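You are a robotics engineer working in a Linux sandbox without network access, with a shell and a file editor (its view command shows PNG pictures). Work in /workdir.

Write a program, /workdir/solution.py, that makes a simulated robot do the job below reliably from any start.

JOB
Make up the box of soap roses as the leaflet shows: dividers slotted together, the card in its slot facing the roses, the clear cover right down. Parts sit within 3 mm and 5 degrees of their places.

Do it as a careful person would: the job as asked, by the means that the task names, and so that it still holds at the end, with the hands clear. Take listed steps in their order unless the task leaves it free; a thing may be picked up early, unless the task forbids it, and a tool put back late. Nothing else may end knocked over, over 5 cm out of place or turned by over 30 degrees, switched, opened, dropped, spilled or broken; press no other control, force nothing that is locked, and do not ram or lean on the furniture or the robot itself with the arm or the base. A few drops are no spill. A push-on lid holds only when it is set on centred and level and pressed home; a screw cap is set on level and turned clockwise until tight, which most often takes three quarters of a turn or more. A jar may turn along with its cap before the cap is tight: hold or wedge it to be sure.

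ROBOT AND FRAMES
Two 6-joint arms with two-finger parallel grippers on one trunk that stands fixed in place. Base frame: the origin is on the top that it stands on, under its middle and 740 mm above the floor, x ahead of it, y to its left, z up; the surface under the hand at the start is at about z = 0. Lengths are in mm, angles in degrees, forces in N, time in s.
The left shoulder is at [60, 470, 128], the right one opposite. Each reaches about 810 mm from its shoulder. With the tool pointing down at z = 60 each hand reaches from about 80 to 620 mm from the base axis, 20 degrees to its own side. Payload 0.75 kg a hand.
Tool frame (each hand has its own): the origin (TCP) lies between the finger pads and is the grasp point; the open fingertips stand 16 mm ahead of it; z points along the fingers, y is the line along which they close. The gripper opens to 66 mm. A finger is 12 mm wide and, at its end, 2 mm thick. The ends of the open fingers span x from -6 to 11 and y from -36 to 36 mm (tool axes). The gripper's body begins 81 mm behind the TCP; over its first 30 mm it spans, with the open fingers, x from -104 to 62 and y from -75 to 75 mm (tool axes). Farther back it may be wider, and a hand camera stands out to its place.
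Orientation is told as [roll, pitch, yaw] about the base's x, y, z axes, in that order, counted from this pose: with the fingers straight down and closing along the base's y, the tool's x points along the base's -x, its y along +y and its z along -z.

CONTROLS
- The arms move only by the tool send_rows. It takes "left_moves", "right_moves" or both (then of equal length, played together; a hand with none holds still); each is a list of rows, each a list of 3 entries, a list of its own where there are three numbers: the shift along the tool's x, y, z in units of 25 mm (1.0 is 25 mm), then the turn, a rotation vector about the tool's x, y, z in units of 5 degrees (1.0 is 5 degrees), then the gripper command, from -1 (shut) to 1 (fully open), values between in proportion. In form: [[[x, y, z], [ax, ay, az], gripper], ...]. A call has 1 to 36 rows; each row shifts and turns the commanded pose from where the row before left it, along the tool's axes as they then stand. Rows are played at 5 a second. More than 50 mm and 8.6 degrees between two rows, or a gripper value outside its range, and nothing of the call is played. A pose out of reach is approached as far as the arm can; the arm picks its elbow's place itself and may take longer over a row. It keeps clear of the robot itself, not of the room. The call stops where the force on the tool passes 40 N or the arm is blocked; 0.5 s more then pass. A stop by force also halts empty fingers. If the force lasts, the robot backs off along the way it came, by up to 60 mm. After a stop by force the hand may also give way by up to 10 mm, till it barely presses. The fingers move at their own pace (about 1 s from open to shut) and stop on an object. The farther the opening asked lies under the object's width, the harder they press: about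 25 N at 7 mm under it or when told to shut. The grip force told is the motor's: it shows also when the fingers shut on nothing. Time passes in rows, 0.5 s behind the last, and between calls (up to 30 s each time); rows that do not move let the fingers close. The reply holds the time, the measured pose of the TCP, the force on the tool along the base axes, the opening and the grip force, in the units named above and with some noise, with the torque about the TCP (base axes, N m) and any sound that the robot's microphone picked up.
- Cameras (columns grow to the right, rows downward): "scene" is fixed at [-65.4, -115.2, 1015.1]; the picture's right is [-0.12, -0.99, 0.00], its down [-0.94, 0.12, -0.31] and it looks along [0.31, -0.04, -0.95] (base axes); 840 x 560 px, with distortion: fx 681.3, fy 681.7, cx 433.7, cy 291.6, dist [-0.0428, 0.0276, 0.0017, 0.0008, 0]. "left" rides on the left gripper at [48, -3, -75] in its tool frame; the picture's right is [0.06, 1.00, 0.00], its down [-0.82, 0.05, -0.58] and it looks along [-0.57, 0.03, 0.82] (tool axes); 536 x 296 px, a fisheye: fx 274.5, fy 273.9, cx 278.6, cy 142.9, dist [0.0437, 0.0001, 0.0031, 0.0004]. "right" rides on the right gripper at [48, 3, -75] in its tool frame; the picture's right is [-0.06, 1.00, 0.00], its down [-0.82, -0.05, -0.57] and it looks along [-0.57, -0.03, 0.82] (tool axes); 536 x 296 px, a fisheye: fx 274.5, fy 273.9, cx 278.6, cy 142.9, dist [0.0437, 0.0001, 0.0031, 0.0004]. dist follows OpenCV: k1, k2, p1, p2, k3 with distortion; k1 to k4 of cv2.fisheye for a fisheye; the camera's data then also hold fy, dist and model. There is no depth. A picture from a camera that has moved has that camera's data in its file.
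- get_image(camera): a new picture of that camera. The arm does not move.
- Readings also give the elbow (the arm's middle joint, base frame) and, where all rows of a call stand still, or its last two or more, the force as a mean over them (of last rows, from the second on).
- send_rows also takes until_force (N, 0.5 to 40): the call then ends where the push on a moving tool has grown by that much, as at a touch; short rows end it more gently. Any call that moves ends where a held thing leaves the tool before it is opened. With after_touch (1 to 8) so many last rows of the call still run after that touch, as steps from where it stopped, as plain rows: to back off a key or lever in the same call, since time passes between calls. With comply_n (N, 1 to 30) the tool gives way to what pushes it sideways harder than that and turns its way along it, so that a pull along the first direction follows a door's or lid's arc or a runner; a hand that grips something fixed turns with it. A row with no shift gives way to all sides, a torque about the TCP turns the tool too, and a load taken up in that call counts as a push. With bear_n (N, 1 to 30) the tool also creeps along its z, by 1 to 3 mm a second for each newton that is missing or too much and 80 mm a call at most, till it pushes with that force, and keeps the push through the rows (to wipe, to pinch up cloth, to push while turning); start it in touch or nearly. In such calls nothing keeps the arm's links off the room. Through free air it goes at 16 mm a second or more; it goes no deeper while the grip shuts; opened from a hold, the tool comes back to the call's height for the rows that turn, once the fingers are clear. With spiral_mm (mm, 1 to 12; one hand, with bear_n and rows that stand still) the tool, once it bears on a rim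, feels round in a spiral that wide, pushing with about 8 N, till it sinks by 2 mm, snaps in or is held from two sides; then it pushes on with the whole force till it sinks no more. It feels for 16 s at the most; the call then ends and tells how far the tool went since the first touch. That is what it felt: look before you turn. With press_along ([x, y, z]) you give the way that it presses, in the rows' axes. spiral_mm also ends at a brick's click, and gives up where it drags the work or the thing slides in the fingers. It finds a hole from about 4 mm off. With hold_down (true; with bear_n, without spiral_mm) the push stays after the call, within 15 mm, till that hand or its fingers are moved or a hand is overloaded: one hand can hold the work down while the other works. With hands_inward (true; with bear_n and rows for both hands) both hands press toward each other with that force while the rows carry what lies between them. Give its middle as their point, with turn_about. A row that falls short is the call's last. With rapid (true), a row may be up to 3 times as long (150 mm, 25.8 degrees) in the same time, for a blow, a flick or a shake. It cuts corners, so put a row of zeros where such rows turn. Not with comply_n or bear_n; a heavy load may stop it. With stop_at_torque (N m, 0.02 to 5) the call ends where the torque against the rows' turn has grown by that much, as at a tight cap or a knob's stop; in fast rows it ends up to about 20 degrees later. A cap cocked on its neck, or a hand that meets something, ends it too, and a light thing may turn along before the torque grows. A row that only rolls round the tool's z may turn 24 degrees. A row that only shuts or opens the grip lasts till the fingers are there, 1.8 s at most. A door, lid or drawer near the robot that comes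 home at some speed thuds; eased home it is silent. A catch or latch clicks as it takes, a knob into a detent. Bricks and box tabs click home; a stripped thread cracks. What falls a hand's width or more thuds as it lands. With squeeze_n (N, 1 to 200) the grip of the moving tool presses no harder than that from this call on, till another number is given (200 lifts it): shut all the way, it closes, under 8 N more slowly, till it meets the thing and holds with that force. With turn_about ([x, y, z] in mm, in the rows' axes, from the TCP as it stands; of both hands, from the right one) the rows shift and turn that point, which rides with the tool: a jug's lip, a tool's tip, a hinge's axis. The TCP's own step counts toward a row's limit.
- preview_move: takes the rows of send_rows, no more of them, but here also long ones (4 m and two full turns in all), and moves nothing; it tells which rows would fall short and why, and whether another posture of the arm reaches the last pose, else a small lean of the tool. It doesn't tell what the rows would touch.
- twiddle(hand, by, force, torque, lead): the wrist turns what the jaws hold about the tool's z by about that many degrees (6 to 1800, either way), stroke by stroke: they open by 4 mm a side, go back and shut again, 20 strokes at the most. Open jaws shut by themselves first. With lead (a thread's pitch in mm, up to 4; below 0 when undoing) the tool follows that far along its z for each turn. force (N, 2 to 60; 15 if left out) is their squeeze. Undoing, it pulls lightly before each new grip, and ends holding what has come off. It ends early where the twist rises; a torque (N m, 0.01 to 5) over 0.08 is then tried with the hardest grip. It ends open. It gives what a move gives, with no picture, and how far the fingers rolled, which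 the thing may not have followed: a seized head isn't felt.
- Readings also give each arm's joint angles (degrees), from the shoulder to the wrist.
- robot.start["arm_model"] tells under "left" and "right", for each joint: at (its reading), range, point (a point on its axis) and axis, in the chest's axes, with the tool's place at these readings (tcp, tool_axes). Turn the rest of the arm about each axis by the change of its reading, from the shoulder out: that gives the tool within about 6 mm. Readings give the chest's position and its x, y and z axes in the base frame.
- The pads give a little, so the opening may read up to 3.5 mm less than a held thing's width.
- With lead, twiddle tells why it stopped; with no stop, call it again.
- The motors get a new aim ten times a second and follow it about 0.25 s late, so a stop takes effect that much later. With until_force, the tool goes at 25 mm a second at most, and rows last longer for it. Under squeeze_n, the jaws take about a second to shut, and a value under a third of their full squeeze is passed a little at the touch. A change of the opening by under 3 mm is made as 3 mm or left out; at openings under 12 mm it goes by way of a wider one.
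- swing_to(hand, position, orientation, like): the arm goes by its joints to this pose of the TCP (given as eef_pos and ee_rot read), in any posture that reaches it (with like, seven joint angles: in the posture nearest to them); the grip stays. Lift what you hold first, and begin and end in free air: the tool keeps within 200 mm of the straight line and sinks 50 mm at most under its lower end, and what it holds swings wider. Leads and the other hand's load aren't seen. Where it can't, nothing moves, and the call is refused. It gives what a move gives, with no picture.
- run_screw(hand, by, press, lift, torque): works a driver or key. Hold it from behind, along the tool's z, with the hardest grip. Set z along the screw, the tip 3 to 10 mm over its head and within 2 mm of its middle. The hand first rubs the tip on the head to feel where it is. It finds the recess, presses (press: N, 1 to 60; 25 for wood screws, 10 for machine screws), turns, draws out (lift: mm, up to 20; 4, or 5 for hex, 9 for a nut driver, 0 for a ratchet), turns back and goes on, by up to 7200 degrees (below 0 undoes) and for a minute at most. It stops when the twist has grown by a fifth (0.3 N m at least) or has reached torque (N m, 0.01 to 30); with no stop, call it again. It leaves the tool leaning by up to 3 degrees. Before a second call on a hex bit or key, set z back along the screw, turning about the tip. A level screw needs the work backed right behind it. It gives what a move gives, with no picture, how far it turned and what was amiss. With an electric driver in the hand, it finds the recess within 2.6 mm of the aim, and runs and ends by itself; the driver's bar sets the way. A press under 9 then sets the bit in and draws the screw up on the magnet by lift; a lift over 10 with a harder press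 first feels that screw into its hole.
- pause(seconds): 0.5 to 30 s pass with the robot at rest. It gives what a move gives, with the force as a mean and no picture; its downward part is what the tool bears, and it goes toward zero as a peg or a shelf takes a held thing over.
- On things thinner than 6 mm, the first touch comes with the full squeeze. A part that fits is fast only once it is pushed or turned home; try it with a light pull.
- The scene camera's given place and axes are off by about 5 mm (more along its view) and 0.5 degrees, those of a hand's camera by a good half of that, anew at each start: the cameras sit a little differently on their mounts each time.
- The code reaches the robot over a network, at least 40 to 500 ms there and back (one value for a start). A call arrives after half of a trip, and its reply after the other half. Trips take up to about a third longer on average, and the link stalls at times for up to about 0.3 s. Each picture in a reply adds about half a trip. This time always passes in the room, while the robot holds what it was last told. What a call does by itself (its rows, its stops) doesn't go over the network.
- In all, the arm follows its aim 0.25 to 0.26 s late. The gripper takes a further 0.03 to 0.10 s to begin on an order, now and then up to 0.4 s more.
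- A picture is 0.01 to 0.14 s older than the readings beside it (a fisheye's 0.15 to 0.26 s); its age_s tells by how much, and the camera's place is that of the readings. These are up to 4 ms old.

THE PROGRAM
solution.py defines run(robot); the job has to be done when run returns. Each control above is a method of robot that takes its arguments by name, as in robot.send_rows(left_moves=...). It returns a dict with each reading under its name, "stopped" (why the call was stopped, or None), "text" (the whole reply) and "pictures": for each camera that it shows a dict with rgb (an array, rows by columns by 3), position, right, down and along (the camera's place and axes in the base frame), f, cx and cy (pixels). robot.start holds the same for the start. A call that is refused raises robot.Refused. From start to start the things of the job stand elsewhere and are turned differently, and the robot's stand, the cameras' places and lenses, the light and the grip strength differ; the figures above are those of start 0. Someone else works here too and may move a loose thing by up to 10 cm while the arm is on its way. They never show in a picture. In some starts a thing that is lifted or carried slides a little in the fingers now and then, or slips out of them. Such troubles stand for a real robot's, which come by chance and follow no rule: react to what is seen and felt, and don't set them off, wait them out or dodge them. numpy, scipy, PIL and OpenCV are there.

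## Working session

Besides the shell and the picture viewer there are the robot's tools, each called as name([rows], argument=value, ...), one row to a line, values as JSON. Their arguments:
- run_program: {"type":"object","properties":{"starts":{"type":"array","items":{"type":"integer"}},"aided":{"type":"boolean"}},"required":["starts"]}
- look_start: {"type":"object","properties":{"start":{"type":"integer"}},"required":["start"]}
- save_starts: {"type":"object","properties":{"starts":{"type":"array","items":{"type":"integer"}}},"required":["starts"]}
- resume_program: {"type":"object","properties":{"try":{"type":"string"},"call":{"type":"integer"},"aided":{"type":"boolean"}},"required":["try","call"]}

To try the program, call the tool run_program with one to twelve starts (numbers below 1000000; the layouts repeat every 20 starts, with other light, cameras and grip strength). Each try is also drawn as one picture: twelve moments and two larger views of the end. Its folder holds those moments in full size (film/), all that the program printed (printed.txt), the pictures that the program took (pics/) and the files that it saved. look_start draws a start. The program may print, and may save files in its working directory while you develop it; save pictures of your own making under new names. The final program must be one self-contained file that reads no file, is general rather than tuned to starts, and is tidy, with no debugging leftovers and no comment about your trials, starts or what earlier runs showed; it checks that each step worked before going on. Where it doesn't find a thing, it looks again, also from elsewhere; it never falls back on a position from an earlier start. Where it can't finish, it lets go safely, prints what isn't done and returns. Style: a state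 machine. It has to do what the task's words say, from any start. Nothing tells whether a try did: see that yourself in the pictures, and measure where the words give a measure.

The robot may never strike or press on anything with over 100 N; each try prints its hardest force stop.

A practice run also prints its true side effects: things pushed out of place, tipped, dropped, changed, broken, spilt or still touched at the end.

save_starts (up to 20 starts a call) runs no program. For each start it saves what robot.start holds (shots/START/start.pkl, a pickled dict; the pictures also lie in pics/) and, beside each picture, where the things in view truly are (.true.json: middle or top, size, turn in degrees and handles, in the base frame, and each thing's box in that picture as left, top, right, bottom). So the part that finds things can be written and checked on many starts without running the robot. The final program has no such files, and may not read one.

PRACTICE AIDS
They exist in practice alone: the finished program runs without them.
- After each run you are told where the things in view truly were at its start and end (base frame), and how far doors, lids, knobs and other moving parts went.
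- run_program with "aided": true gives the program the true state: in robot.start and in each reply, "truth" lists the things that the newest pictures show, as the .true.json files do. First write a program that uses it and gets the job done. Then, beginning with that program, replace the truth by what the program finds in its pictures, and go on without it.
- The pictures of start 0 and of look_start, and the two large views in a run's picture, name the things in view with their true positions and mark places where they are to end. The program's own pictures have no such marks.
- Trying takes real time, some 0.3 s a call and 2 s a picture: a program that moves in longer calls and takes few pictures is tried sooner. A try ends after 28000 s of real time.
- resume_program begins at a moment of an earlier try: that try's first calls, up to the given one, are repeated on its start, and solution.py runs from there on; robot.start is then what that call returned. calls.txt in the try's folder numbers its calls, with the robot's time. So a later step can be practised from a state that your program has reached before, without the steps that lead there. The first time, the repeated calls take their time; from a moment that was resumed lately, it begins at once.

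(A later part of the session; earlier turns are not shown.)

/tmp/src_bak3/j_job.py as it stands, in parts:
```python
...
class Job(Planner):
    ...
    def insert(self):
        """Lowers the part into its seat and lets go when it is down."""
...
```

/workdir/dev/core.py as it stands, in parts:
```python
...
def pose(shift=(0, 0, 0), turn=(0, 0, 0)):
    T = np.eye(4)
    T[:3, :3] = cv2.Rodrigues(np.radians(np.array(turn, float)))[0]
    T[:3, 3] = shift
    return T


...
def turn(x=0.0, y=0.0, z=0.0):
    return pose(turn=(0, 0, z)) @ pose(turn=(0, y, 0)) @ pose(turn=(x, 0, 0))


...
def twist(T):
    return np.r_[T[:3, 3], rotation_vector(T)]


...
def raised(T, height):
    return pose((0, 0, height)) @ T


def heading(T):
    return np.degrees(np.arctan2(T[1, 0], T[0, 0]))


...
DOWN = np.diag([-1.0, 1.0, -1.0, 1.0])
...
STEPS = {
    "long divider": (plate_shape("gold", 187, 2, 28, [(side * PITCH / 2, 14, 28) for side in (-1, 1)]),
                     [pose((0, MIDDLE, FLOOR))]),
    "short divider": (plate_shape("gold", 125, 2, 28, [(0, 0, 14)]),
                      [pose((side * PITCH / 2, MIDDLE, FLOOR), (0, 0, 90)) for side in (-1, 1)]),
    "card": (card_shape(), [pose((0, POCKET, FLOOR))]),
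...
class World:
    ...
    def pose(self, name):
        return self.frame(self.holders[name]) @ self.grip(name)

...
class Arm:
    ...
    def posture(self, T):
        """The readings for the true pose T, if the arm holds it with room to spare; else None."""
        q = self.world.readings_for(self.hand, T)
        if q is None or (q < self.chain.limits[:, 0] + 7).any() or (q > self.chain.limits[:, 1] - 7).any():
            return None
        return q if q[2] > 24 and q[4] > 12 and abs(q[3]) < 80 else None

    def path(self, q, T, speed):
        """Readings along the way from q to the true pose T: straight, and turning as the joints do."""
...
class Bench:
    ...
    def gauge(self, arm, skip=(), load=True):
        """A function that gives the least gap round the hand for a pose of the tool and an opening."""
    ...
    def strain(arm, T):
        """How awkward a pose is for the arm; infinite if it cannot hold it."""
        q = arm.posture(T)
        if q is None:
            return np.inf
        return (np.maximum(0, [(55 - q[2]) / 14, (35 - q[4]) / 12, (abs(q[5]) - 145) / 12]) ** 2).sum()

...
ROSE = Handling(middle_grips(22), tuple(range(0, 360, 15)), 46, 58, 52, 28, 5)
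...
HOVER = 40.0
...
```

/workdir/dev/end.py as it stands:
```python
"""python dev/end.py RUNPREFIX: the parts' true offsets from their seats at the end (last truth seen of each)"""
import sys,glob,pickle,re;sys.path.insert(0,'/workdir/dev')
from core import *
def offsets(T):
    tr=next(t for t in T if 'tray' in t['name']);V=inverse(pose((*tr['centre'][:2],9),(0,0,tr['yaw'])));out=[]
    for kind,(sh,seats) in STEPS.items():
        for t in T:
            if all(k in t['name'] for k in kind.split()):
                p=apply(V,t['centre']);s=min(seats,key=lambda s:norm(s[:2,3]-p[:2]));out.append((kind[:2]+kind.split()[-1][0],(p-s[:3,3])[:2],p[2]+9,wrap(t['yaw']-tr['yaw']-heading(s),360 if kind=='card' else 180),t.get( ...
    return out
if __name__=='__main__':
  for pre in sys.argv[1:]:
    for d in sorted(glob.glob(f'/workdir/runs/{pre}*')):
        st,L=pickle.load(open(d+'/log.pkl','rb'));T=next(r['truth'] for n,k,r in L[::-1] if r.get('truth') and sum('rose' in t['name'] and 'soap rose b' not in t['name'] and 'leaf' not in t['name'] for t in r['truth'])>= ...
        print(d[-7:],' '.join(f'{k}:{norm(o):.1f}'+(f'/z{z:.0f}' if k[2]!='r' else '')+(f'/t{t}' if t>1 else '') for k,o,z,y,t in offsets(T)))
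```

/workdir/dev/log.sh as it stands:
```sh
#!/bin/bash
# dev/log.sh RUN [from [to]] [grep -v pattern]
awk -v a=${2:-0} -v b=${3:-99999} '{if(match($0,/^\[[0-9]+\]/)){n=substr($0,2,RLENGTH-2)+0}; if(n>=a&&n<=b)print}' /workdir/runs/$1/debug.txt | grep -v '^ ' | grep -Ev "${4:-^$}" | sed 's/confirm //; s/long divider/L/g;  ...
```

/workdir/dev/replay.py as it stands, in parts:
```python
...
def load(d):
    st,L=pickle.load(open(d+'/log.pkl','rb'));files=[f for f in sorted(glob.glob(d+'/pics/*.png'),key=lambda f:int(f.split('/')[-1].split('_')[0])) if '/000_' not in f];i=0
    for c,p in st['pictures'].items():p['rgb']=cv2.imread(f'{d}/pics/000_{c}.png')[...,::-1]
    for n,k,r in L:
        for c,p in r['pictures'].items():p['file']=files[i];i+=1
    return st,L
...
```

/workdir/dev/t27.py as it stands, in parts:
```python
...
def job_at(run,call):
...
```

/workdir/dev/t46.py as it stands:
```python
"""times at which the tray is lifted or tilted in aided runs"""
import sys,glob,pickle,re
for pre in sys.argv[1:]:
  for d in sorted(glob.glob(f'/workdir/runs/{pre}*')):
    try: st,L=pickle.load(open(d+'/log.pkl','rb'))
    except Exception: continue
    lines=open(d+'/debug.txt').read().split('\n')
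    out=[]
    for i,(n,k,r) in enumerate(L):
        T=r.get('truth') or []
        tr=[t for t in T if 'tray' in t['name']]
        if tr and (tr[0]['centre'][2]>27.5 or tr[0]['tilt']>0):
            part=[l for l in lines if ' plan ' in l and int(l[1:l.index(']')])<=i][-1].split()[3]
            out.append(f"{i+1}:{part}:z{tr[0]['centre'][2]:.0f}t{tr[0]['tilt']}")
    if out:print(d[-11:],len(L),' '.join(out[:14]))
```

run_program(starts=[102,103,105,106,107,108,109,110,111,114,119,120], aided=true)

```text
start 102: the program ran to its end; ended at 1056 s after 514 calls; force stops 0; side effects: none; picture: runs/024_start102/film.png
truly, at the start (base frame, mm): gift tray middle [257.0, -134.0, 27.0], turned -104.0 degrees; long divider middle [410.0, -117.0, 23.0], turned -89.0 degrees; short divider middle [363.0, 33.0, 23.0], turned 1.0 degrees; short divider middle [362.0, 83.0, 23.0], turned 1.0 degrees; pink soap rose middle [208.0, 31.0, 30.0], turned -89.0 degrees; purple soap rose middle [207.0, 101.0, 29.0], turned -39.0 degrees; pink soap rose middle [206.0, 171.0, 30.0], turned 11.0 degrees; purple soap rose middle [276.0, 172.0, 29.0], turned 61.0 degrees; pink soap rose middle [411.0, 173.0, 30.0], turned 111.0 degrees; purple soap rose middle [344.0, 172.0, 29.0], turned 161.0 degrees; message card middle [411.0, -332.0, 38.0], turned -89.0 degrees; clear cover middle [299.0, -431.0, 52.0], turned -54.0 degrees; soap rose board middle [305.0, -118.0, 9.0], turned -89.0 degrees; soap rose leaflet middle [570.0, -116.0, 133.0], turned -88.0 degrees; kraft stock box middle [638.0, 254.0, 23.0], turned -88.0 degrees; kraft stock box middle [638.0, 346.0, 23.0], turned -94.0 degrees
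truly, at the end (base frame, mm): gift tray middle [256.0, -136.0, 27.0], turned -104.0 degrees; long divider middle [254.0, -135.0, 33.0], turned -104.0 degrees; short divider middle [246.0, -166.0, 33.0], turned -14.0 degrees; short divider middle [261.0, -105.0, 33.0], turned -14.0 degrees; pink soap rose middle [270.0, -204.0, 40.0], turned -148.0 degrees; purple soap rose middle [207.0, -189.0, 39.0], turned -82.0 degrees; pink soap rose middle [300.0, -82.0, 40.0], turned 44.0 degrees; purple soap rose middle [284.0, -144.0, 39.0], turned 3.0 degrees; pink soap rose middle [223.0, -128.0, 40.0], turned 46.0 degrees; purple soap rose middle [237.0, -68.0, 39.0], turned 110.0 degrees; message card middle [318.0, -152.0, 48.0], turned -103.0 degrees; clear cover middle [257.0, -136.0, 62.0], turned -104.0 degrees; soap rose board middle [304.0, -118.0, 9.0], turned -89.0 degrees
The box is made up.

start 103: the program ran to its end; ended at 967 s after 525 calls; force stops 0; side effects: none; picture: runs/024_start103/film.png
truly, at the start (base frame, mm): gift tray middle [278.0, -33.0, 27.0], turned -98.0 degrees; long divider middle [424.0, -53.0, 23.0], turned -98.0 degrees; short divider middle [400.0, 101.0, 23.0], turned -8.0 degrees; short divider middle [407.0, 151.0, 23.0], turned -8.0 degrees; pink soap rose middle [247.0, 123.0, 30.0], turned -98.0 degrees; purple soap rose middle [256.0, 192.0, 29.0], turned -48.0 degrees; pink soap rose middle [266.0, 262.0, 30.0], turned 2.0 degrees; purple soap rose middle [336.0, 252.0, 29.0], turned 52.0 degrees; pink soap rose middle [469.0, 233.0, 30.0], turned 102.0 degrees; purple soap rose middle [403.0, 242.0, 29.0], turned 152.0 degrees; message card middle [393.0, -266.0, 38.0], turned -98.0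 degrees; clear cover middle [240.0, -287.0, 52.0], turned 78.0 degrees
truly, at the end (base frame, mm): gift tray middle [281.0, -32.0, 27.0], turned -97.0 degrees; long divider middle [278.0, -31.0, 33.0], turned -97.0 degrees; short divider middle [282.0, 0.0, 33.0], turned 173.0 degrees; short divider middle [274.0, -62.0, 33.0], turned 173.0 degrees; pink soap rose middle [319.0, 27.0, 40.0], turned -61.0 degrees; purple soap rose middle [255.0, 34.0, 39.0], turned -7.0 degrees; pink soap rose middle [302.0, -98.0, 40.0], turned 63.0 degrees; purple soap rose middle [241.0, -90.0, 39.0], turned -92.0 degrees; pink soap rose middle [247.0, -27.0, 40.0], turned -38.0 degrees; purple soap rose middle [310.0, -36.0, 39.0], turned -63.0 degrees; message card middle [345.0, -40.0, 48.0], turned -98.0 degrees; clear cover middle [281.0, -32.0, 62.0], turned 83.0 degrees
The box is made up.

start 105: the program ran to its end; ended at 902 s after 484 calls; force stops 0; side effects: none; picture: runs/024_start105/film.png
truly, at the start (base frame, mm): gift tray middle [305.0, -170.0, 27.0], turned -90.0 degrees; long divider middle [452.0, -170.0, 23.0], turned -90.0 degrees; short divider middle [407.0, -20.0, 23.0], turned 0.0 degrees; short divider middle [407.0, 30.0, 23.0], turned 0.0 degrees; pink soap rose middle [252.0, -19.0, 30.0], turned -90.0 degrees; purple soap rose middle [253.0, 51.0, 29.0], turned -40.0 degrees; pink soap rose middle [253.0, 121.0, 30.0], turned 10.0 degrees; purple soap rose middle [323.0, 120.0, 29.0], turned 60.0 degrees; pink soap rose middle [458.0, 120.0, 30.0], turned 110.0 degrees; purple soap rose middle [391.0, 120.0, 29.0], turned 160.0 degrees; message card middle [449.0, -385.0, 38.0], turned -90.0 degrees;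 clear cover middle [314.0, -459.0, 52.0], turned -178.0 degrees; soap rose board middle [347.0, -170.0, 9.0], turned -90.0 degrees; soap rose leaflet middle [600.0, -178.0, 133.0], turned -90.0 degrees
truly, at the end (base frame, mm): gift tray middle [313.0, -169.0, 27.0], turned -90.0 degrees; long divider middle [310.0, -169.0, 33.0], turned 90.0 degrees; short divider middle [310.0, -200.0, 33.0], turned 0.0 degrees; short divider middle [311.0, -137.0, 33.0], turned 0.0 degrees; pink soap rose middle [279.0, -169.0, 40.0], turned -46.0 degrees; purple soap rose middle [279.0, -106.0, 39.0], turned 169.0 degrees; pink soap rose middle [342.0, -233.0, 40.0], turned 69.0 degrees; purple soap rose middle [342.0, -169.0, 39.0], turned 44.0 degrees; pink soap rose middle [343.0, -106.0, 40.0], turned -24.0 degrees; purple soap rose middle [278.0, -232.0, 39.0], turned 116.0 degrees; message card middle [378.0, -170.0, 48.0], turned -90.0 degrees; clear cover middle [314.0, -169.0, 62.0], turned 90.0 degrees; soap rose board middle [346.0, -170.0, 9.0], turned -90.0 degrees
The box is made up.

start 106: the program ran to its end; ended at 980 s after 473 calls; force stops 0; side effects: none; picture: runs/024_start106/film.png
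truly, at the start (base frame, mm): gift tray middle [301.0, -167.0, 27.0], turned -91.0 degrees; long divider middle [448.0, -169.0, 23.0], turned -91.0 degrees; short divider middle [405.0, -19.0, 23.0], turned -1.0 degrees; short divider middle [406.0, 31.0, 23.0], turned -1.0 degrees; pink soap rose middle [250.0, -16.0, 30.0], turned -91.0 degrees; purple soap rose middle [251.0, 54.0, 29.0], turned -41.0 degrees; pink soap rose middle [252.0, 124.0, 30.0], turned 9.0 degrees; purple soap rose middle [322.0, 123.0, 29.0], turned 59.0 degrees; pink soap rose middle [457.0, 121.0, 30.0], turned 109.0 degrees; purple soap rose middle [390.0, 122.0, 29.0], turned 159.0 degrees; message card middle [444.0, -384.0, 38.0], turned -91.0 degrees; clear cover middle [261.0, -397.0, 52.0], turned 99.0 degrees; soap rose board middle [343.0, -168.0, 9.0], turned -91.0 degrees; soap rose leaflet middle [622.0, -92.0, 133.0], turned -91.0 degrees; kraft stock box middle [688.0, 204.0, 23.0], turned -88.0 degrees
truly, at the end (base frame, mm): gift tray middle [309.0, -164.0, 27.0], turned -91.0 degrees; long divider middle [306.0, -164.0, 33.0], turned 89.0 degrees; short divider middle [307.0, -132.0, 33.0], turned -1.0 degrees; short divider middle [306.0, -195.0, 33.0], turned -1.0 degrees; pink soap rose middle [275.0, -164.0, 40.0], turned -47.0 degrees; purple soap rose middle [275.0, -227.0, 39.0], turned -12.0 degrees; pink soap rose middle [337.0, -101.0, 40.0], turned 56.0 degrees; purple soap rose middle [338.0, -163.0, 39.0], turned -47.0 degrees; pink soap rose middle [338.0, -226.0, 40.0], turned -114.0 degrees; purple soap rose middle [276.0, -100.0, 39.0], turned 113.0 degrees; message card middle [372.0, -164.0, 48.0], turned -91.0 degrees; clear cover middle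 [310.0, -164.0, 62.0], turned -91.0 degrees; soap rose board middle [343.0, -168.0, 9.0], turned -91.0 degrees
The box is made up.

start 107: the program ran to its end; ended at 1038 s after 519 calls; force stops 0; side effects: none; picture: runs/024_start107/film.png
truly, at the start (base frame, mm): gift tray middle [310.0, -162.0, 27.0], turned -89.0 degrees; long divider middle [457.0, -159.0, 23.0], turned -89.0 degrees; short divider middle [408.0, -10.0, 23.0], turned 1.0 degrees; short divider middle [407.0, 40.0, 23.0], turned 1.0 degrees; pink soap rose middle [253.0, -13.0, 30.0], turned -89.0 degrees; purple soap rose middle [252.0, 57.0, 29.0], turned -39.0 degrees; pink soap rose middle [250.0, 127.0, 30.0], turned 11.0 degrees; purple soap rose middle [320.0, 128.0, 29.0], turned 61.0 degrees; pink soap rose middle [455.0, 131.0, 30.0], turned 111.0 degrees; purple soap rose middle [388.0, 130.0, 29.0], turned 161.0 degrees; message card middle [460.0, -374.0, 38.0], turned -89.0 degrees; clear cover middle [332.0, -397.0, 52.0], turned 1.0 degrees; soap rose board middle [352.0, -161.0, 9.0], turned -89.0 degrees; soap rose leaflet middle [622.0, -161.0, 133.0], turned -90.0 degrees; kraft stock box middle [688.0, 204.0, 23.0], turned -88.0 degrees
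truly, at the end (base frame, mm): gift tray middle [313.0, -162.0, 27.0], turned -88.0 degrees; long divider middle [310.0, -163.0, 33.0], turned 92.0 degrees; short divider middle [309.0, -131.0, 33.0], turned 2.0 degrees; short divider middle [311.0, -194.0, 33.0], turned 2.0 degrees; pink soap rose middle [279.0, -163.0, 40.0], turned -134.0 degrees; purple soap rose middle [281.0, -227.0, 39.0], turned -6.0 degrees; pink soap rose middle [339.0, -100.0, 40.0], turned 59.0 degrees; purple soap rose middle [342.0, -161.0, 39.0], turned -41.0 degrees; pink soap rose middle [344.0, -224.0, 40.0], turned -111.0 degrees; purple soap rose middle [277.0, -101.0, 39.0], turned -60.0 degrees; message card middle [379.0, -160.0, 48.0], turned -88.0 degrees; clear cover middle [314.0, -162.0, 62.0], turned -88.0 degrees; soap rose board middle [352.0, -161.0, 9.0], turned -89.0 degrees
The box is made up.

start 108: the program ran to its end; ended at 976 s after 458 calls; force stops 0; side effects: none; picture: runs/024_start108/film.png
truly, at the start (base frame, mm): gift tray middle [222.0, -41.0, 27.0], turned -171.0 degrees; long divider middle [396.0, -43.0, 23.0], turned -91.0 degrees; short divider middle [353.0, 107.0, 23.0], turned -1.0 degrees; short divider middle [354.0, 157.0, 23.0], turned -1.0 degrees; pink soap rose middle [198.0, 110.0, 30.0], turned -91.0 degrees; purple soap rose middle [199.0, 180.0, 29.0], turned -41.0 degrees; pink soap rose middle [200.0, 250.0, 30.0], turned 9.0 degrees; purple soap rose middle [270.0, 249.0, 29.0], turned 59.0 degrees; pink soap rose middle [405.0, 247.0, 30.0], turned 109.0 degrees; purple soap rose middle [338.0, 248.0, 29.0], turned 159.0 degrees; message card middle [392.0, -258.0, 38.0], turned -91.0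 degrees; clear cover middle [208.0, -290.0, 52.0], turned -5.0 degrees; soap rose board middle [291.0, -42.0, 9.0], turned -91.0 degrees; soap rose leaflet middle [560.0, -80.0, 133.0], turned -92.0 degrees; kraft stock box middle [638.0, 396.0, 23.0], turned -94.0 degrees; kraft stock box middle [638.0, 304.0, 23.0], turned -88.0 degrees
truly, at the end (base frame, mm): gift tray middle [221.0, -46.0, 27.0], turned -170.0 degrees; long divider middle [221.0, -43.0, 33.0], turned -170.0 degrees; short divider middle [190.0, -48.0, 33.0], turned -81.0 degrees; short divider middle [252.0, -38.0, 33.0], turned -80.0 degrees; pink soap rose middle [287.0, -64.0, 40.0], turned -21.0 degrees; purple soap rose middle [199.0, 180.0, 29.0], turned -41.0 degrees; pink soap rose middle [163.0, -85.0, 40.0], turned -26.0 degrees; purple soap rose middle [277.0, 0.0, 39.0], turned 114.0 degrees; pink soap rose middle [215.0, -13.0, 40.0], turned 73.0 degrees; purple soap rose middle [301.0, 255.0, 29.0], turned -106.0 degrees; message card middle [234.0, -110.0, 48.0], turned -171.0 degrees; clear cover middle [208.0, -290.0, 52.0], turned -5.0 degrees
Not done: purple rose 1, purple rose 3, cover (the left hand has no free way to [154. -23. 108.]).

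start 109: the program ran to its end; ended at 1065 s after 534 calls; force stops 0; side effects: none; picture: runs/024_start109/film.png
truly, at the start (base frame, mm): gift tray middle [318.0, -155.0, 27.0], turned -88.0 degrees; long divider middle [464.0, -151.0, 23.0], turned -88.0 degrees; short divider middle [414.0, -2.0, 23.0], turned 2.0 degrees; short divider middle [413.0, 48.0, 23.0], turned 2.0 degrees; pink soap rose middle [260.0, -7.0, 30.0], turned -88.0 degrees; purple soap rose middle [257.0, 63.0, 29.0], turned -38.0 degrees; pink soap rose middle [255.0, 133.0, 30.0], turned 12.0 degrees; purple soap rose middle [325.0, 135.0, 29.0], turned 62.0 degrees; pink soap rose middle [460.0, 139.0, 30.0], turned 112.0 degrees; purple soap rose middle [393.0, 137.0, 29.0], turned 162.0 degrees; message card middle [470.0, -365.0, 38.0], turned -88.0 degrees; clear cover middle [309.0, -395.0, 52.0], turned -175.0 degrees; soap rose board middle [360.0, -154.0, 9.0], turned -88.0 degrees; soap rose leaflet middle [620.0, -150.0, 133.0], turned -90.0 degrees; kraft stock box middle [688.0, 204.0, 23.0], turned -88.0 degrees; kraft stock box middle [688.0, 296.0, 23.0], turned -94.0 degrees
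truly, at the end (base frame, mm): gift tray middle [320.0, -155.0, 27.0], turned -88.0 degrees; long divider middle [317.0, -155.0, 33.0], turned 92.0 degrees; short divider middle [316.0, -123.0, 33.0], turned 2.0 degrees; short divider middle [318.0, -186.0, 33.0], turned 2.0 degrees; pink soap rose middle [284.0, -157.0, 40.0], turned -36.0 degrees; purple soap rose middle [287.0, -218.0, 39.0], turned -24.0 degrees; pink soap rose middle [346.0, -92.0, 40.0], turned 61.0 degrees; purple soap rose middle [284.0, -94.0, 39.0], turned 19.0 degrees; pink soap rose middle [350.0, -217.0, 40.0], turned -112.0 degrees; purple soap rose middle [349.0, -154.0, 39.0], turned -44.0 degrees; message card middle [384.0, -153.0, 48.0], turned -88.0 degrees; clear cover middle [320.0, -156.0, 62.0], turned 92.0 degrees; soap rose board middle [359.0, -154.0, 9.0], turned -88.0 degrees
The box is made up.

start 110: the program ran to its end; ended at 979 s after 496 calls; force stops 0; side effects: none; picture: runs/024_start110/film.png
truly, at the start (base frame, mm): gift tray middle [273.0, -123.0, 27.0], turned -19.0 degrees; long divider middle [448.0, -75.0, 23.0], turned -90.0 degrees; short divider middle [402.0, 75.0, 23.0], turned 0.0 degrees; short divider middle [402.0, 125.0, 23.0], turned 0.0 degrees; pink soap rose middle [247.0, 75.0, 30.0], turned -90.0 degrees; purple soap rose middle [247.0, 145.0, 29.0], turned -40.0 degrees; pink soap rose middle [247.0, 215.0, 30.0], turned 10.0 degrees; purple soap rose middle [317.0, 215.0, 29.0], turned 60.0 degrees; pink soap rose middle [452.0, 215.0, 30.0], turned 110.0 degrees; purple soap rose middle [385.0, 215.0, 29.0], turned 160.0 degrees; message card middle [446.0, -290.0, 38.0], turned -90.0 degrees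; clear cover middle [298.0, -361.0, 52.0], turned -177.0 degrees; soap rose board middle [343.0, -75.0, 9.0], turned -90.0 degrees; soap rose leaflet middle [611.0, -36.0, 133.0], turned -89.0 degrees
truly, at the end (base frame, mm): gift tray middle [272.0, -123.0, 27.0], turned -18.0 degrees; long divider middle [271.0, -125.0, 33.0], turned -18.0 degrees; short divider middle [242.0, -116.0, 33.0], turned -108.0 degrees; short divider middle [301.0, -135.0, 33.0], turned -108.0 degrees; pink soap rose middle [262.0, -154.0, 40.0], turned -108.0 degrees; purple soap rose middle [281.0, -94.0, 39.0], turned 1.0 degrees; pink soap rose middle [220.0, -76.0, 39.0], turned -52.0 degrees; purple soap rose middle [322.0, -176.0, 39.0], turned 89.0 degrees; pink soap rose middle [341.0, -114.0, 40.0], turned -47.0 degrees; purple soap rose middle [202.0, -137.0, 39.0], turned 5.0 degrees; message card middle [292.0, -61.0, 48.0], turned -18.0 degrees; clear cover middle [274.0, -122.0, 62.0], turned 162.0 degrees; soap rose board middle [342.0, -75.0, 9.0], turned -90.0 degrees
The box is made up.

start 111: the program ran to its end; ended at 985 s after 534 calls; force stops 0; side effects: none; picture: runs/024_start111/film.png
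truly, at the start (base frame, mm): gift tray middle [311.0, -246.0, 27.0], turned -4.0 degrees; long divider middle [457.0, -147.0, 23.0], turned -90.0 degrees; short divider middle [412.0, 3.0, 23.0], turned 0.0 degrees; short divider middle [412.0, 53.0, 23.0], turned 0.0 degrees; pink soap rose middle [257.0, 3.0, 30.0], turned -90.0 degrees; purple soap rose middle [257.0, 73.0, 29.0], turned -40.0 degrees; pink soap rose middle [257.0, 143.0, 30.0], turned 10.0 degrees; purple soap rose middle [327.0, 143.0, 29.0], turned 60.0 degrees; pink soap rose middle [462.0, 143.0, 30.0], turned 110.0 degrees; purple soap rose middle [395.0, 143.0, 29.0], turned 160.0 degrees; message card middle [456.0, -362.0, 38.0], turned -90.0 degrees; clear cover middle [316.0, -451.0, 52.0], turned 171.0 degrees; soap rose board middle [352.0, -147.0, 9.0], turned -90.0 degrees; soap rose leaflet middle [606.0, -143.0, 133.0], turned -91.0 degrees; kraft stock box middle [688.0, 204.0, 23.0], turned -88.0 degrees
truly, at the end (base frame, mm): gift tray middle [313.0, -246.0, 27.0], turned -4.0 degrees; long divider middle [313.0, -249.0, 33.0], turned 176.0 degrees; short divider middle [282.0, -247.0, 33.0], turned 86.0 degrees; short divider middle [344.0, -251.0, 33.0], turned -94.0 degrees; pink soap rose middle [378.0, -222.0, 40.0], turned -47.0 degrees; purple soap rose middle [248.0, -276.0, 39.0], turned -59.0 degrees; pink soap rose middle [252.0, -214.0, 40.0], turned 144.0 degrees; purple soap rose middle [375.0, -284.0, 39.0], turned 163.0 degrees; pink soap rose middle [311.0, -281.0, 40.0], turned -119.0 degrees; purple soap rose middle [315.0, -217.0, 39.0], turned 98.0 degrees; message card middle [316.0, -182.0, 48.0], turned -3.0 degrees; clear cover middle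 [313.0, -246.0, 62.0], turned 176.0 degrees; soap rose board middle [352.0, -147.0, 9.0], turned -90.0 degrees
The box is made up.

start 114: the program ran to its end; ended at 1137 s after 509 calls; force stops 0; side effects: none; picture: runs/024_start114/film.png
truly, at the start (base frame, mm): gift tray middle [282.0, -201.0, 27.0], turned 27.0 degrees; long divider middle [458.0, -168.0, 23.0], turned -89.0 degrees; short divider middle [411.0, -18.0, 23.0], turned 1.0 degrees; short divider middle [410.0, 32.0, 23.0], turned 1.0 degrees; pink soap rose middle [256.0, -20.0, 30.0], turned -89.0 degrees; purple soap rose middle [255.0, 50.0, 29.0], turned -39.0 degrees; pink soap rose middle [254.0, 120.0, 30.0], turned 11.0 degrees; purple soap rose middle [324.0, 121.0, 29.0], turned 61.0 degrees; pink soap rose middle [460.0, 137.0, 30.0], turned 7.0 degrees; purple soap rose middle [392.0, 121.0, 29.0], turned 161.0 degrees; message card middle [459.0, -383.0, 38.0], turned -89.0 degrees; clear cover middle [331.0, -404.0, 52.0], turned 1.0 degrees; soap rose board middle [353.0, -169.0, 9.0], turned -89.0 degrees; soap rose leaflet middle [611.0, -131.0, 133.0], turned -90.0 degrees; kraft stock box middle [688.0, 204.0, 23.0], turned -88.0 degrees; kraft stock box middle [688.0, 296.0, 23.0], turned -94.0 degrees
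truly, at the end (base frame, mm): gift tray middle [286.0, -200.0, 27.0], turned 28.0 degrees; long divider middle [288.0, -203.0, 33.0], turned -152.0 degrees; short divider middle [260.0, -217.0, 33.0], turned 118.0 degrees; short divider middle [315.0, -188.0, 33.0], turned 118.0 degrees; pink soap rose middle [302.0, -231.0, 40.0], turned -100.0 degrees; purple soap rose middle [359.0, -201.0, 39.0], turned 19.0 degrees; pink soap rose middle [217.0, -204.0, 39.0], turned 176.0 degrees; purple soap rose middle [275.0, -174.0, 39.0], turned 169.0 degrees; pink soap rose middle [328.0, -145.0, 39.0], turned 170.0 degrees; purple soap rose middle [248.0, -260.0, 39.0], turned -34.0 degrees; message card middle [254.0, -143.0, 48.0], turned 28.0 degrees; clear cover middle [286.0, -201.0, 62.0], turned 28.0 degrees; soap rose board middle [352.0, -171.0, 9.0], turned -89.0 degrees
The box is made up.

start 119: the program ran to its end; ended at 947 s after 506 calls; force stops 0; side effects: none; picture: runs/024_start119/film.png
truly, at the start (base frame, mm): gift tray middle [298.0, -150.0, 27.0], turned -90.0 degrees; long divider middle [445.0, -150.0, 23.0], turned -90.0 degrees; short divider middle [400.0, 0.0, 23.0], turned 0.0 degrees; short divider middle [400.0, 50.0, 23.0], turned 0.0 degrees; pink soap rose middle [245.0, 0.0, 30.0], turned -90.0 degrees; purple soap rose middle [245.0, 70.0, 29.0], turned -40.0 degrees; pink soap rose middle [245.0, 140.0, 30.0], turned 10.0 degrees; purple soap rose middle [315.0, 140.0, 29.0], turned 60.0 degrees; pink soap rose middle [450.0, 140.0, 30.0], turned 110.0 degrees; purple soap rose middle [383.0, 140.0, 29.0], turned 160.0 degrees; message card middle [444.0, -365.0, 38.0], turned -90.0 degrees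; clear cover middle [294.0, -470.0, 52.0], turned -124.0 degrees; soap rose board middle [340.0, -150.0, 9.0], turned -90.0 degrees; soap rose leaflet middle [621.0, -220.0, 133.0], turned -90.0 degrees
truly, at the end (base frame, mm): gift tray middle [299.0, -149.0, 27.0], turned -90.0 degrees; long divider middle [297.0, -149.0, 33.0], turned -90.0 degrees; short divider middle [297.0, -118.0, 33.0], turned 0.0 degrees; short divider middle [297.0, -180.0, 33.0], turned 0.0 degrees; pink soap rose middle [265.0, -149.0, 40.0], turned 51.0 degrees; purple soap rose middle [264.0, -212.0, 39.0], turned -29.0 degrees; pink soap rose middle [327.0, -85.0, 40.0], turned 59.0 degrees; purple soap rose middle [328.0, -148.0, 39.0], turned -157.0 degrees; pink soap rose middle [328.0, -212.0, 40.0], turned -29.0 degrees; purple soap rose middle [264.0, -87.0, 39.0], turned 115.0 degrees; message card middle [364.0, -148.0, 48.0], turned -90.0 degrees; clear cover middle [300.0, -149.0, 62.0], turned 90.0 degrees; soap rose board middle [340.0, -150.0, 9.0], turned -90.0 degrees
The box is made up.

start 120: the program ran to its end; ended at 935 s after 507 calls; force stops 0; side effects: none; picture: runs/024_start120/film.png
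truly, at the start (base frame, mm): gift tray middle [296.0, -169.0, 27.0], turned -91.0 degrees; long divider middle [443.0, -170.0, 23.0], turned -91.0 degrees; short divider middle [400.0, -20.0, 23.0], turned -1.0 degrees; short divider middle [401.0, 30.0, 23.0], turned -1.0 degrees; pink soap rose middle [245.0, -18.0, 30.0], turned -91.0 degrees; purple soap rose middle [246.0, 52.0, 29.0], turned -41.0 degrees; pink soap rose middle [247.0, 122.0, 30.0], turned 9.0 degrees; purple soap rose middle [317.0, 121.0, 29.0], turned 59.0 degrees; pink soap rose middle [452.0, 119.0, 30.0], turned 109.0 degrees; purple soap rose middle [385.0, 120.0, 29.0], turned 159.0 degrees; message card middle [440.0, -385.0, 38.0], turned -91.0 degrees; clear cover middle [304.0, -504.0, 52.0], turned -13.0 degrees; soap rose board middle [338.0, -169.0, 9.0], turned -91.0 degrees; soap rose leaflet middle [598.0, -96.0, 133.0], turned -91.0 degrees; kraft stock box middle [688.0, 204.0, 23.0], turned -88.0 degrees
truly, at the end (base frame, mm): gift tray middle [300.0, -166.0, 27.0], turned -90.0 degrees; long divider middle [297.0, -166.0, 33.0], turned -90.0 degrees; short divider middle [297.0, -135.0, 33.0], turned 0.0 degrees; short divider middle [296.0, -197.0, 33.0], turned 0.0 degrees; pink soap rose middle [265.0, -166.0, 40.0], turned 43.0 degrees; purple soap rose middle [329.0, -166.0, 39.0], turned -102.0 degrees; pink soap rose middle [328.0, -104.0, 40.0], turned 55.0 degrees; purple soap rose middle [265.0, -104.0, 39.0], turned 13.0 degrees; pink soap rose middle [329.0, -229.0, 40.0], turned -119.0 degrees; purple soap rose middle [264.0, -228.0, 39.0], turned 116.0 degrees; message card middle [365.0, -166.0, 48.0], turned -90.0 degrees; clear cover middle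 [301.0, -166.0, 62.0], turned -90.0 degrees; soap rose board middle [338.0, -169.0, 9.0], turned -91.0 degrees
The box is made up.
```

```bash
cd /workdir; python dev/end.py 024; grep -H '!!' runs/024_*/debug.txt | sed 's/runs.//; s/.debug.txt//' | cut -c1-160; python dev/t46.py 024; grep -h ' slip ' runs/024_*/debug.txt | awk '{print}' | tr '\n' ' ' | cut -c1-1500; echo; bash dev/log.sh 024_start108 375 460 'True' | cut -c1-150 | head -70
```

```text
tart102 lod:1.0/z33 shd:0.6/z33 shd:0.4/z33 cac:0.5/z48 pir:1.1 pir:0.6 pir:1.1 pur:0.4 pur:1.0 pur:1.6 coc:1.0/z62
tart103 lod:0.6/z33 shd:0.4/z33 shd:0.9/z33 cac:0.5/z48 pir:1.5 pir:0.1 pir:1.0 pur:1.3 pur:2.4 pur:0.5 coc:0.0/z62
tart105 lod:0.0/z33 shd:0.5/z33 shd:1.1/z33 cac:1.4/z48 pir:1.0 pir:1.0 pir:1.0 pur:1.0 pur:0.0 pur:0.0 coc:1.0/z62
tart106 lod:0.1/z33 shd:0.6/z33 shd:0.7/z33 cac:1.5/z48/t3 pir:1.2 pir:2.2 pir:1.9 pur:2.2 pur:1.5 pur:1.0 coc:1.0/z62
tart107 lod:0.9/z33 shd:0.4/z33 shd:0.4/z33 cac:2.1/z48/t4 pir:1.0 pir:2.1 pir:0.2 pur:1.1 pur:0.0 pur:1.4 coc:1.0/z62
tart108 lod:0.5/z33 shd:0.7/z33 shd:0.7/z33 cac:2.1/z48 pir:1.1 pir:1.1 pir:1.5 pur:196.7 pur:0.6 pur:256.7 coc:244.3/z52
tart109 lod:0.1/z33 shd:0.6/z33 shd:0.6/z33 cac:0.2/z48 pir:1.3 pir:1.2 pir:1.2 pur:1.2 pur:1.4 pur:0.0 coc:1.0/z62
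tart110 lod:0.9/z33 shd:0.9/z33 shd:0.6/z33 cac:1.2/z48 pir:2.4 pir:1.0 pir:0.9 pur:1.4 pur:0.9 pur:0.8 coc:2.2/z62
tart111 lod:0.2/z33 shd:0.7/z33 shd:0.3/z33 cac:1.5/z48 pir:0.6 pir:1.3 pir:0.4 pur:0.6 pur:2.1 pur:0.1 coc:0.0/z62
tart114 lod:0.7/z33 shd:0.6/z33 shd:0.3/z33 cac:2.0/z48/t4 pir:0.4 pir:0.2 pir:0.2 pur:1.0 pur:2.6 pur:1.3 coc:1.0/z62
tart119 lod:1.0/z33 shd:1.1/z33 shd:1.1/z33 cac:1.4/z48 pir:1.0 pir:1.4 pir:0.0 pur:0.0 pur:1.0 pur:1.0 coc:1.0/z62
tart120 lod:0.0/z33 shd:0.5/z33 shd:1.1/z33 cac:1.0/z48/t4 pir:0.0 pir:1.4 pir:0.0 pur:0.0 pur:1.0 pur:1.4 coc:1.0/z62
024_start102:[315] !! the purple rose 3 is not where it should be
024_start102:[471] !! the right arm stopped on its way: stopped in row 4 (right hand): the held thing left the tool; the commanded pose is now the measured one
024_start103:[63] !! the long divider has caught on an edge
024_start108:[151] !! the short divider 2 has caught on an edge
024_start108:[169] !! the short divider 2 has caught on an edge
024_start108:[190] !! the short divider 2 has caught on an edge
024_start108:[446] !! the left hand has no free way to [154. -23. 108.]
024_start108:[447] !! the left hand has no free way to [154. -23. 108.]
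024_start108:[448] !! the left hand has no free way to [154. -23. 108.]
024_start108:[449] !! the left hand has no free way to [154. -23. 108.]
024_start108:[449] !! the left hand has no free way to [154. -23. 108.]
024_start108:[449] !! the left hand has no free way to [154. -23. 108.]
024_start108:[449] !! the left hand has no free way to [154. -23. 108.]
024_start114:[460] !! the right arm stopped on its way: stopped in row 5 (right hand): the held thing left the tool; the commanded pose is now the measured one
[58] slip [-0.57 -0.23] [99] slip [0.26 0.19] [138] slip [ 0.61 -0.38] [175] slip [-0.06  0.36] [501] slip [-0.67 -0.73] [63] slip [-2.73  3.26] [80] slip [0.44 0.13] [125] slip [0.04 0.83] [169] slip [0.29 1.  ] [209] slip [0.57 0.25] [511] slip [ 0.42 -0.89] [62] slip [ 0.51 -0.13] [107] slip [ 0.28 -0.96] [145] slip [0.41 2.09] [187] slip [0.33 0.25] [470] slip [ 0.19 -0.17] [63] slip [0.66 0.51] [97] slip [-0.24  1.76] [132] slip [0.21 1.73] [168] slip [0.72 1.02] [459] slip [-1.22  1.14] [61] slip [-0.13  0.38] [98] slip [-0.61  0.14] [133] slip [ 0.12 -0.36] [176] slip [0.52 0.07] [505] slip [-1.21  1.26] [66] slip [-0.35  1.05] [107] slip [-0.41  0.31] [151] slip [-0.42  2.45] [169] slip [-1.83  4.35] [190] slip [-1.27  4.01] [208] slip [-1.21  1.7 ] [249] slip [ 0.05 -0.03] [67] slip [-0.66  1.04] [104] slip [0.05 0.07] [151] slip [ 1.46 -4.39] [190] slip [0.04 1.16] [520] slip [-0.8   0.01] [59] slip [-1.32 -0.27] [101] slip [-0.41  0.01] [154] slip [-0.34  0.62] [195] slip [0.78 0.63] [482] slip [ 0.21 -0.35] [65] slip [ 0.25 -0.61] [108] slip [ 0.08 -0.5 ] [150] slip [0.45 0.58] [193] slip [-0.07 -0.17] [521] slip [ 0.05 -0.2 ] [65] slip [-0.97  1.59] [103] slip [ 0.41 -0.11] [145] slip [ 0.37 -0.08] [183] slip [0.38 0.56] [495] slip [-0.32 -0.1 ] [61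] slip [0.65 1.  ] [100] slip [0.23 0.25] [135] slip [0.42 0.26] [169] slip [-0.83  1.99] [492] slip [0.49 0.3 ] [66] slip [-0.06 -0.14] [106] slip [-0.19  0.3 ] [146] slip [-0.33 -1.17] [182] slip [-1.08  2.29] [493] 

[375] lifted V2 [-98. -282. 45.8] -10.2 r0.2 p0.0 true [-98.1 -280.2 45. ] 49 t0
[375] == carry
[377] sight V2 [-59.8 -34.3 77.2] 44.7 r-0.1 p-0.3 true [-60.6 -33. 77. ] -76 t1
[377] == line_up
[380] sight V2 [-62.9 -35.7 67.6] 44.8 r0.5 p0.0 true [-63.9 -34.4 68. ] -76 t1
[381] down 31 [2.3 -0.5 0.9]
[387] == set_in
[388] down 22 [1.3 0.8 1.5]
[389] down 13 [0.4 -0.1 1.7]
[390] down 5 [0.2 -0.6 1.7]
[395] down 0 [-0.7 0.5 -0.7]
[395] release V2 [-62.5 -35.6 30.3] 45.0 r0.1 p0.1 true [-63.1 -35.6 31. ] -76 t0
[398] == check
[400] sight V2 [-62.8 -36.5 31. ] 0.0 r0.0 p0.0 true [-63.1 -35.6 30. ] -76 t0
[400] misfit V2 1.49
[400] == choose
[400] == pick
[404] before grip V3 [-167.3 -269.6 20.1] -14.8 r-0.1 p-0.0 true [-166.3 -269.2 20. ] -31 t0
[406] down 9 [0.7 0.5 -0.4]
[407] down 0 [-0.3 0.4 0. ]
[407] at grip [-0.26 0.43 0. -0.19 0.02 0.08]
[408] shut 43.7 [-0.85 0.96 -1.65 0.03 0.29 0.03]
[410] lifted V3 [-166.7 -269.7 46. ] -14.9 r-0.1 p0.3 true [-165.5 -270.4 45. ] -30 t0
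[410] == carry
[412] sight V3 [61.9 -36.9 77. ] -45.0 r0.7 p0.7 true [61.5 -37.2 77. ] -61 t1
[412] == line_up
[417] sight V3 [64.2 -34.1 69.6] -45.1 r-0.3 p-0.1 true [64. -34.6 69. ] -61 t1
[418] down 31 [1. 1.3 1.7]
[420] == set_in
[421] down 22 [-0.5 -1.4 3. ]
[422] down 13 [-0.8 -0.3 0.3]
[423] down 5 [-1. 0.1 0.7]
[428] down 0 [1.4 -2.9 2.7]
[429] down -2.5 [1.2 -2.4 1.9]
[429] release V3 [62.3 -32.4 30.4] -45.2 r-0.3 p-0.5 true [62.3 -32.3 31. ] -61 t1
[432] == check
[434] sight V3 [62.7 -32.2 31. ] 0.0 r0.0 p0.0 true [62.3 -32.3 30. ] -61 t0
[434] misfit V3 2.84
[434] == choose
[434] == pick
[438] before grip V3 [63.3 -32.1 31. ] -0.0 r-0.0 p0.0 true [62.3 -32.3 30. ] -61 t0
[442] down 9 [1.2 1.2 1.3]
[443] down 0 [1. -0.2 1. ]
[443] at grip [0.98 -0.23 1.01 -0.06 0.05 0.11]
[444] shut 43.7 [-0.37 -0.13 -0.82 0.2 -0.14 0.01]
[446] lifted V3 [65.9 -31.3 54.2] 44.6 r-0.2 p0.0 true [63.3 -32.5 54. ] -61 t0
[446] == carry
[446] !! the left hand has no free way to [154. -23. 108.]
[446] == recover
[447] == get_ready
[447] == search
[447] == carry
[447] !! the left hand has no free way to [154. -23. 108.]
[447] == recover
[448] == get_ready
[448] == search
[448] == carry
[448] !! the left hand has no free way to [154. -23. 108.]
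[448] == recover
[449] == get_ready
[449] == search
[449] == carry
[449] !! the left hand has no free way to [154. -23. 108.]
[449] == recover
[449] == get_ready
[449] == search
[449] == carry
[449] !! the left hand has no free way to [154. -23. 108.]
[449] == recover
[449] == get_ready
```

```bash
cd /workdir && bash dev/log.sh 024_start102 460 500 'tray True' | cut -c1-170 | head -40; python - <<'EOF'
import pickle
for run,a,b in (('024_start102',466,474),('024_start114',455,463),('021_start54',545,553)):
  st,L=pickle.load(open(f'/workdir/runs/{run}/log.pkl','rb'));print(run)
  for i in range(a,b):
    n,k,r=L[i]
    T=r.get('truth') or []
    if n=='send_rows':print(i+1,len(k.get('right_moves',[])),[(t['centre'],t['yaw'],t['tilt']) for t in T if 'cover' in t['name']], r.get('right_eef_pos'),r.get('right_gripper_width'),r['right_grip_force'],r['stopped'],[l for l in r['text'].split('\n') if 'sound' in l])
EOF
```

```text
[460] cover True 131/134 44/45 87/89
[463] cover True 46/50 5/6 41/43
[463] before grip cover [276.6 113.1 45.2] 50.1 r-0.0 p-0.5 true [275.8 113.1 43. ] 50 t0
[466] down 9 [-0.2 0.4 -0.8]
[467] down 0 [0.2 -0.3 -0.2]
[467] at grip [0.2 -0.3 -0.18 -0.17 -0.07 -0.29]
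[468] shut 13.5 [0.07 -0.92 -0.86 -0.12 -0.16 -0.2 ]
[470] cover True 40/40 5/5 35/35
[470] lifted cover [279. 110.5 67.9] 49.9 r0.2 p-0.3 true [277.5 110.4 66. ] 50 t0
[470] == carry
[471] STOP stopped in row 4 (right hand): the held thing left the tool; the commanded pose is now the measured one
[471] !! the right arm stopped on its way: stopped in row 4 (right hand): the held thing left the tool; the commanded pose is now the measured one
[471] == recover
[471] == get_ready
[471] == search
[475] tray None 4/4 1/1 3/3
[475] tray None 5/5 1/1 4/4 x4
[475] search cover 0.83 [300.2 -428.47 128.7 ] [1. 3.]
[475] == choose
[475] plan 0.09 cover [0. 0.] right [0. 0. 71.8 0. 0. 0. ] True
[475] == pick
[477] cover True 130/133 43/44 87/89
[480] cover True 46/50 5/7 41/43
[480] before grip cover [279.2 108. 44.9] 49.9 r0.2 p-0.6 true [278. 108.5 43. ] 50 t0
[484] down 9 [0.7 0.2 0.4]
[485] down 0 [-0.5 0.7 -1. ]
[485] at grip [-0.5 0.71 -1.03 0.11 0.4 -0.09]
[486] shut 13.5 [-0.56 0.52 -1.1 0.25 0.38 -0.29]
[488] cover True 40/40 5/5 35/35
[488] lifted cover [280.6 106.4 69.1] 49.5 r0.5 p-0.2 true [278.5 106.5 67. ] 49 t0
[488] == carry
[492] cover True 137/144 38/39 99/106
[492] sight cover [-1.8 2.4 135.2] -0.1 r-1.0 p0.2 true [-0.7 2.9 135. ] 0 t1
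[492] == line_up
[496] cover True 121/131 37/40 85/91
[496] sight cover [0.5 -0.6 87. ] 0.1 r0.2 p0.2 true [1. 0.2 87. ] 0 t0
[497] down 29 [0.3 0.1 1.4]
[497] == slide_in
[498] down 24.0 [0.1 -0.1 1.2]
[499] down 19.0 [0.2 0.7 0.7]
024_start102
467 5 [([299.0, -431.0, 52.0], -54.0, 0)] [298.4, -433.7, 97.5] 40.8 0.0 None []
468 2 [([298.0, -431.0, 52.0], -54.0, 0)] [298.2, -434.3, 96.8] 13.5 22.8 None []
469 12 [([296.0, -433.0, 75.0], -54.0, 0)] [296.1, -435.9, 119.0] 13.5 22.9 None []
471 34 [([294.0, -432.0, 52.0], -54.0, 0)] [293.7, -440.2, 202.7] 0.0 13.5 stopped in row 4 (right hand): the held thing left the tool; the commanded pose is now the measured one []
472 16 [([294.0, -432.0, 52.0], -54.0, 0)] [298.0, -475.1, 240.5] 66.0 0.1 None []
474 16 [([294.0, -432.0, 52.0], -54.0, 0)] [229.6, -495.2, 193.9] 66.0 0.1 None []
024_start114
456 5 [([330.0, -406.0, 52.0], 1.0, 0)] [332.2, -405.0, 98.6] 40.8 0.0 None []
457 2 [([330.0, -407.0, 52.0], 1.0, 0)] [332.2, -405.2, 98.1] 13.5 25.7 None []
458 12 [([330.0, -407.0, 80.0], 1.0, 1)] [331.3, -405.6, 125.8] 13.5 25.8 None []
460 16 [([328.0, -408.0, 52.0], 6.0, 0)] [328.4, -400.5, 214.1] 0.0 16.5 stopped in row 5 (right hand): the held thing left the tool; the commanded pose is now the measured one []
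461 14 [([328.0, -408.0, 52.0], 6.0, 0)] [296.3, -385.6, 239.8] 66.0 0.1 None []
463 24 [([328.0, -408.0, 52.0], 6.0, 0)] [309.0, -319.2, 197.8] 66.0 0.0 None []
021_start54
546 6 [([331.0, -405.0, 52.0], 1.0, 0)] [335.0, -402.3, 98.8] 40.8 0.2 None []
547 2 [([331.0, -404.0, 52.0], 1.0, 0)] [335.3, -402.4, 98.6] 13.5 32.8 None []
548 12 [([330.0, -404.0, 77.0], 1.0, 0)] [334.3, -402.1, 123.1] 13.5 32.8 None []
550 15 [([330.0, -399.0, 52.0], 0.0, 0)] [327.0, -373.7, 213.9] 0.0 20.5 stopped in row 6 (right hand): the held thing left the tool; the commanded pose is now the measured one []
551 8 [([330.0, -399.0, 52.0], 0.0, 0)] [288.2, -378.4, 241.6] 65.6 0.0 None []
553 20 [([330.0, -399.0, 52.0], 0.0, 0)] [273.1, -438.1, 194.0] 65.6 0.1 None []
```

```bash
cd /workdir && cat > /tmp/t.py <<'EOF'
import sys;sys.path.insert(0,'/workdir/dev')
from t27 import *
j=job_at('024_start108',446);arm=j.arms['left'];name='purple rose 3';w=j.world
print(twist(arm.tool@DOWN),arm.joints,w.holders[name])
seat=STEPS['purple rose'][1][2];grip=ROSE.grips
for c,g in grip:
  gap=j.gauge(arm,load=False)
  for spin in ROSE.spins:
    tool=w.pose('tray')@seat@turn(z=spin)@g;s=j.strain(arm,raised(tool,HOVER));r=gap(tool,52)
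    if r>0.5 and s<np.inf:print(round(c,1),spin,round(s,2),round(r,1),round(heading(tool@DOWN)),arm.posture(raised(tool,HOVER)).round(),[round(j.gauge(arm)(raised(tool,h),46),1) for h in (50,80,110,140)])
EOF
python /tmp/t.py; grep plan runs/024_start108/debug.txt | tail -3
```

```text
[ 152.23  -26.89   80.71  -12.94   -6.3  -124.62] [ 77.91  28.39  78.81   6.11  63.78 -52.6 ] left
0.0 30 0.0 0.9 -140 [ 81.  33.  68.  -4.  78. -60.] [np.float64(5.4), np.float64(5.4), np.float64(5.4), np.float64(5.4)]
0.0 45 0.0 3.3 -125 [ 81.  33.  67.  -4.  78. -45.] [np.float64(25.5), np.float64(26.8), np.float64(26.8), np.float64(26.8)]
0.0 60 0.0 1.3 -110 [ 81.  33.  67.  -4.  78. -30.] [np.float64(25.6), np.float64(40.2), np.float64(40.2), np.float64(40.2)]
0.0 120 0.0 1.0 -50 [81. 33. 67. -4. 78. 29.] [np.float64(24.2), np.float64(24.2), np.float64(24.2), np.float64(24.2)]
0.0 135 0.0 3.2 -35 [81. 33. 68. -4. 78. 44.] [np.float64(25.5), np.float64(43.2), np.float64(43.2), np.float64(43.2)]
0.0 150 0.0 0.9 -20 [81. 33. 68. -4. 78. 59.] [np.float64(25.4), np.float64(49.6), np.float64(53.7), np.float64(53.7)]
0.0 210 0.0 1.3 40 [ 81.  32.  69.  -4.  78. 119.] [np.float64(20.1), np.float64(20.1), np.float64(20.1), np.float64(20.1)]
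0.0 225 0.0 3.5 55 [ 81.  32.  69.  -4.  78. 134.] [np.float64(25.8), np.float64(26.9), np.float64(26.9), np.float64(26.9)]
0.0 240 0.12 0.9 70 [ 81.  32.  69.  -4.  77. 149.] [np.float64(25.8), np.float64(40.5), np.float64(40.5), np.float64(40.5)]
0.0 330 0.0 1.3 160 [  81.   32.   69.   -4.   78. -120.] [np.float64(8.5), np.float64(8.5), np.float64(8.5), np.float64(8.5)]
0.6 30 0.0 1.5 -140 [ 77.  28.  76.   8.  69. -68.] [np.float64(6.0), np.float64(6.0), np.float64(6.0), np.float64(6.0)]
0.6 45 0.0 2.6 -125 [ 78.  26.  79.   6.  65. -52.] [np.float64(25.6), np.float64(26.8), np.float64(26.8), np.float64(26.8)]
0.6 60 0.0 0.7 -110 [ 79.  25.  81.   3.  62. -36.] [np.float64(25.3), np.float64(40.0), np.float64(40.0), np.float64(40.0)]
0.6 105 0.0 0.6 -65 [82. 24. 82. -7. 60. 17.] [np.float64(16.8), np.float64(16.8), np.float64(16.8), np.float64(16.8)]
0.6 135 0.0 4.4 -35 [ 85.  26.  79. -13.  65.  51.] [np.float64(15.0), np.float64(15.0), np.float64(15.0), np.float64(15.0)]
0.6 150 0.0 1.5 -20 [ 85.  28.  76. -15.  69.  67.] [np.float64(25.3), np.float64(34.0), np.float64(34.0), np.float64(34.0)]
0.6 225 0.0 2.5 55 [ 84.  40.  56. -12.  92. 138.] [np.float64(25.3), np.float64(27.3), np.float64(27.3), np.float64(27.3)]
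0.6 240 0.32 1.5 70 [ 83.  41.  53.  -9.  95. 151.] [np.float64(25.0), np.float64(40.4), np.float64(40.4), np.float64(40.4)]
0.6 255 2.97 0.6 85 [ 82.  43.  51.  -7.  97. 165.] [np.float64(25.2), np.float64(42.8), np.float64(42.8), np.float64(42.8)]
0.6 300 0.44 0.8 130 [  79.   41.   53.    2.   95. -153.] [np.float64(1.9), np.float64(1.9), np.float64(1.9), np.float64(1.9)]
0.6 315 0.0 2.5 145 [  78.   40.   56.    4.   92. -139.] [np.float64(17.8), np.float64(17.8), np.float64(17.8), np.float64(17.8)]
2.2 30 0.0 1.0 -140 [ 72.  26.  83.  21.  63. -79.] [np.float64(19.8), np.float64(19.8), np.float64(19.8), np.float64(19.8)]
2.2 45 0.0 1.1 -125 [ 73.  22.  88.  19.  55. -64.] [np.float64(25.4), np.float64(26.9), np.float64(26.9), np.float64(26.9)]
2.2 150 0.0 1.0 -20 [ 90.  26.  83. -28.  63.  78.] [np.float64(13.5), np.float64(13.5), np.float64(13.5), np.float64(13.5)]
2.2 225 1.34 0.7 55 [ 87.  50.  39. -19. 108. 138.] [np.float64(25.0), np.float64(27.2), np.float64(27.2), np.float64(27.2)]
2.2 240 4.15 1.0 70 [ 85.  56.  27. -15. 116. 150.] [np.float64(25.1), np.float64(40.1), np.float64(40.1), np.float64(40.1)]
2.2 315 1.37 0.7 145 [  75.   50.   39.   12.  108. -139.] [np.float64(25.0), np.float64(42.8), np.float64(42.8), np.float64(42.8)]
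[400] plan 1.54 purple rose 3 [ 63. -35.] left [  0.   0.  22.   0. -12.   0.] True
[434] plan 4.62 purple rose 3 [ 63. -35.] left [  0.   0.  22.   0. -12.   0.] True
[434] plan 4.62 purple rose 3 [ 63. -35.] left [  0.   0.  22.   0. -12.   0.] True
```

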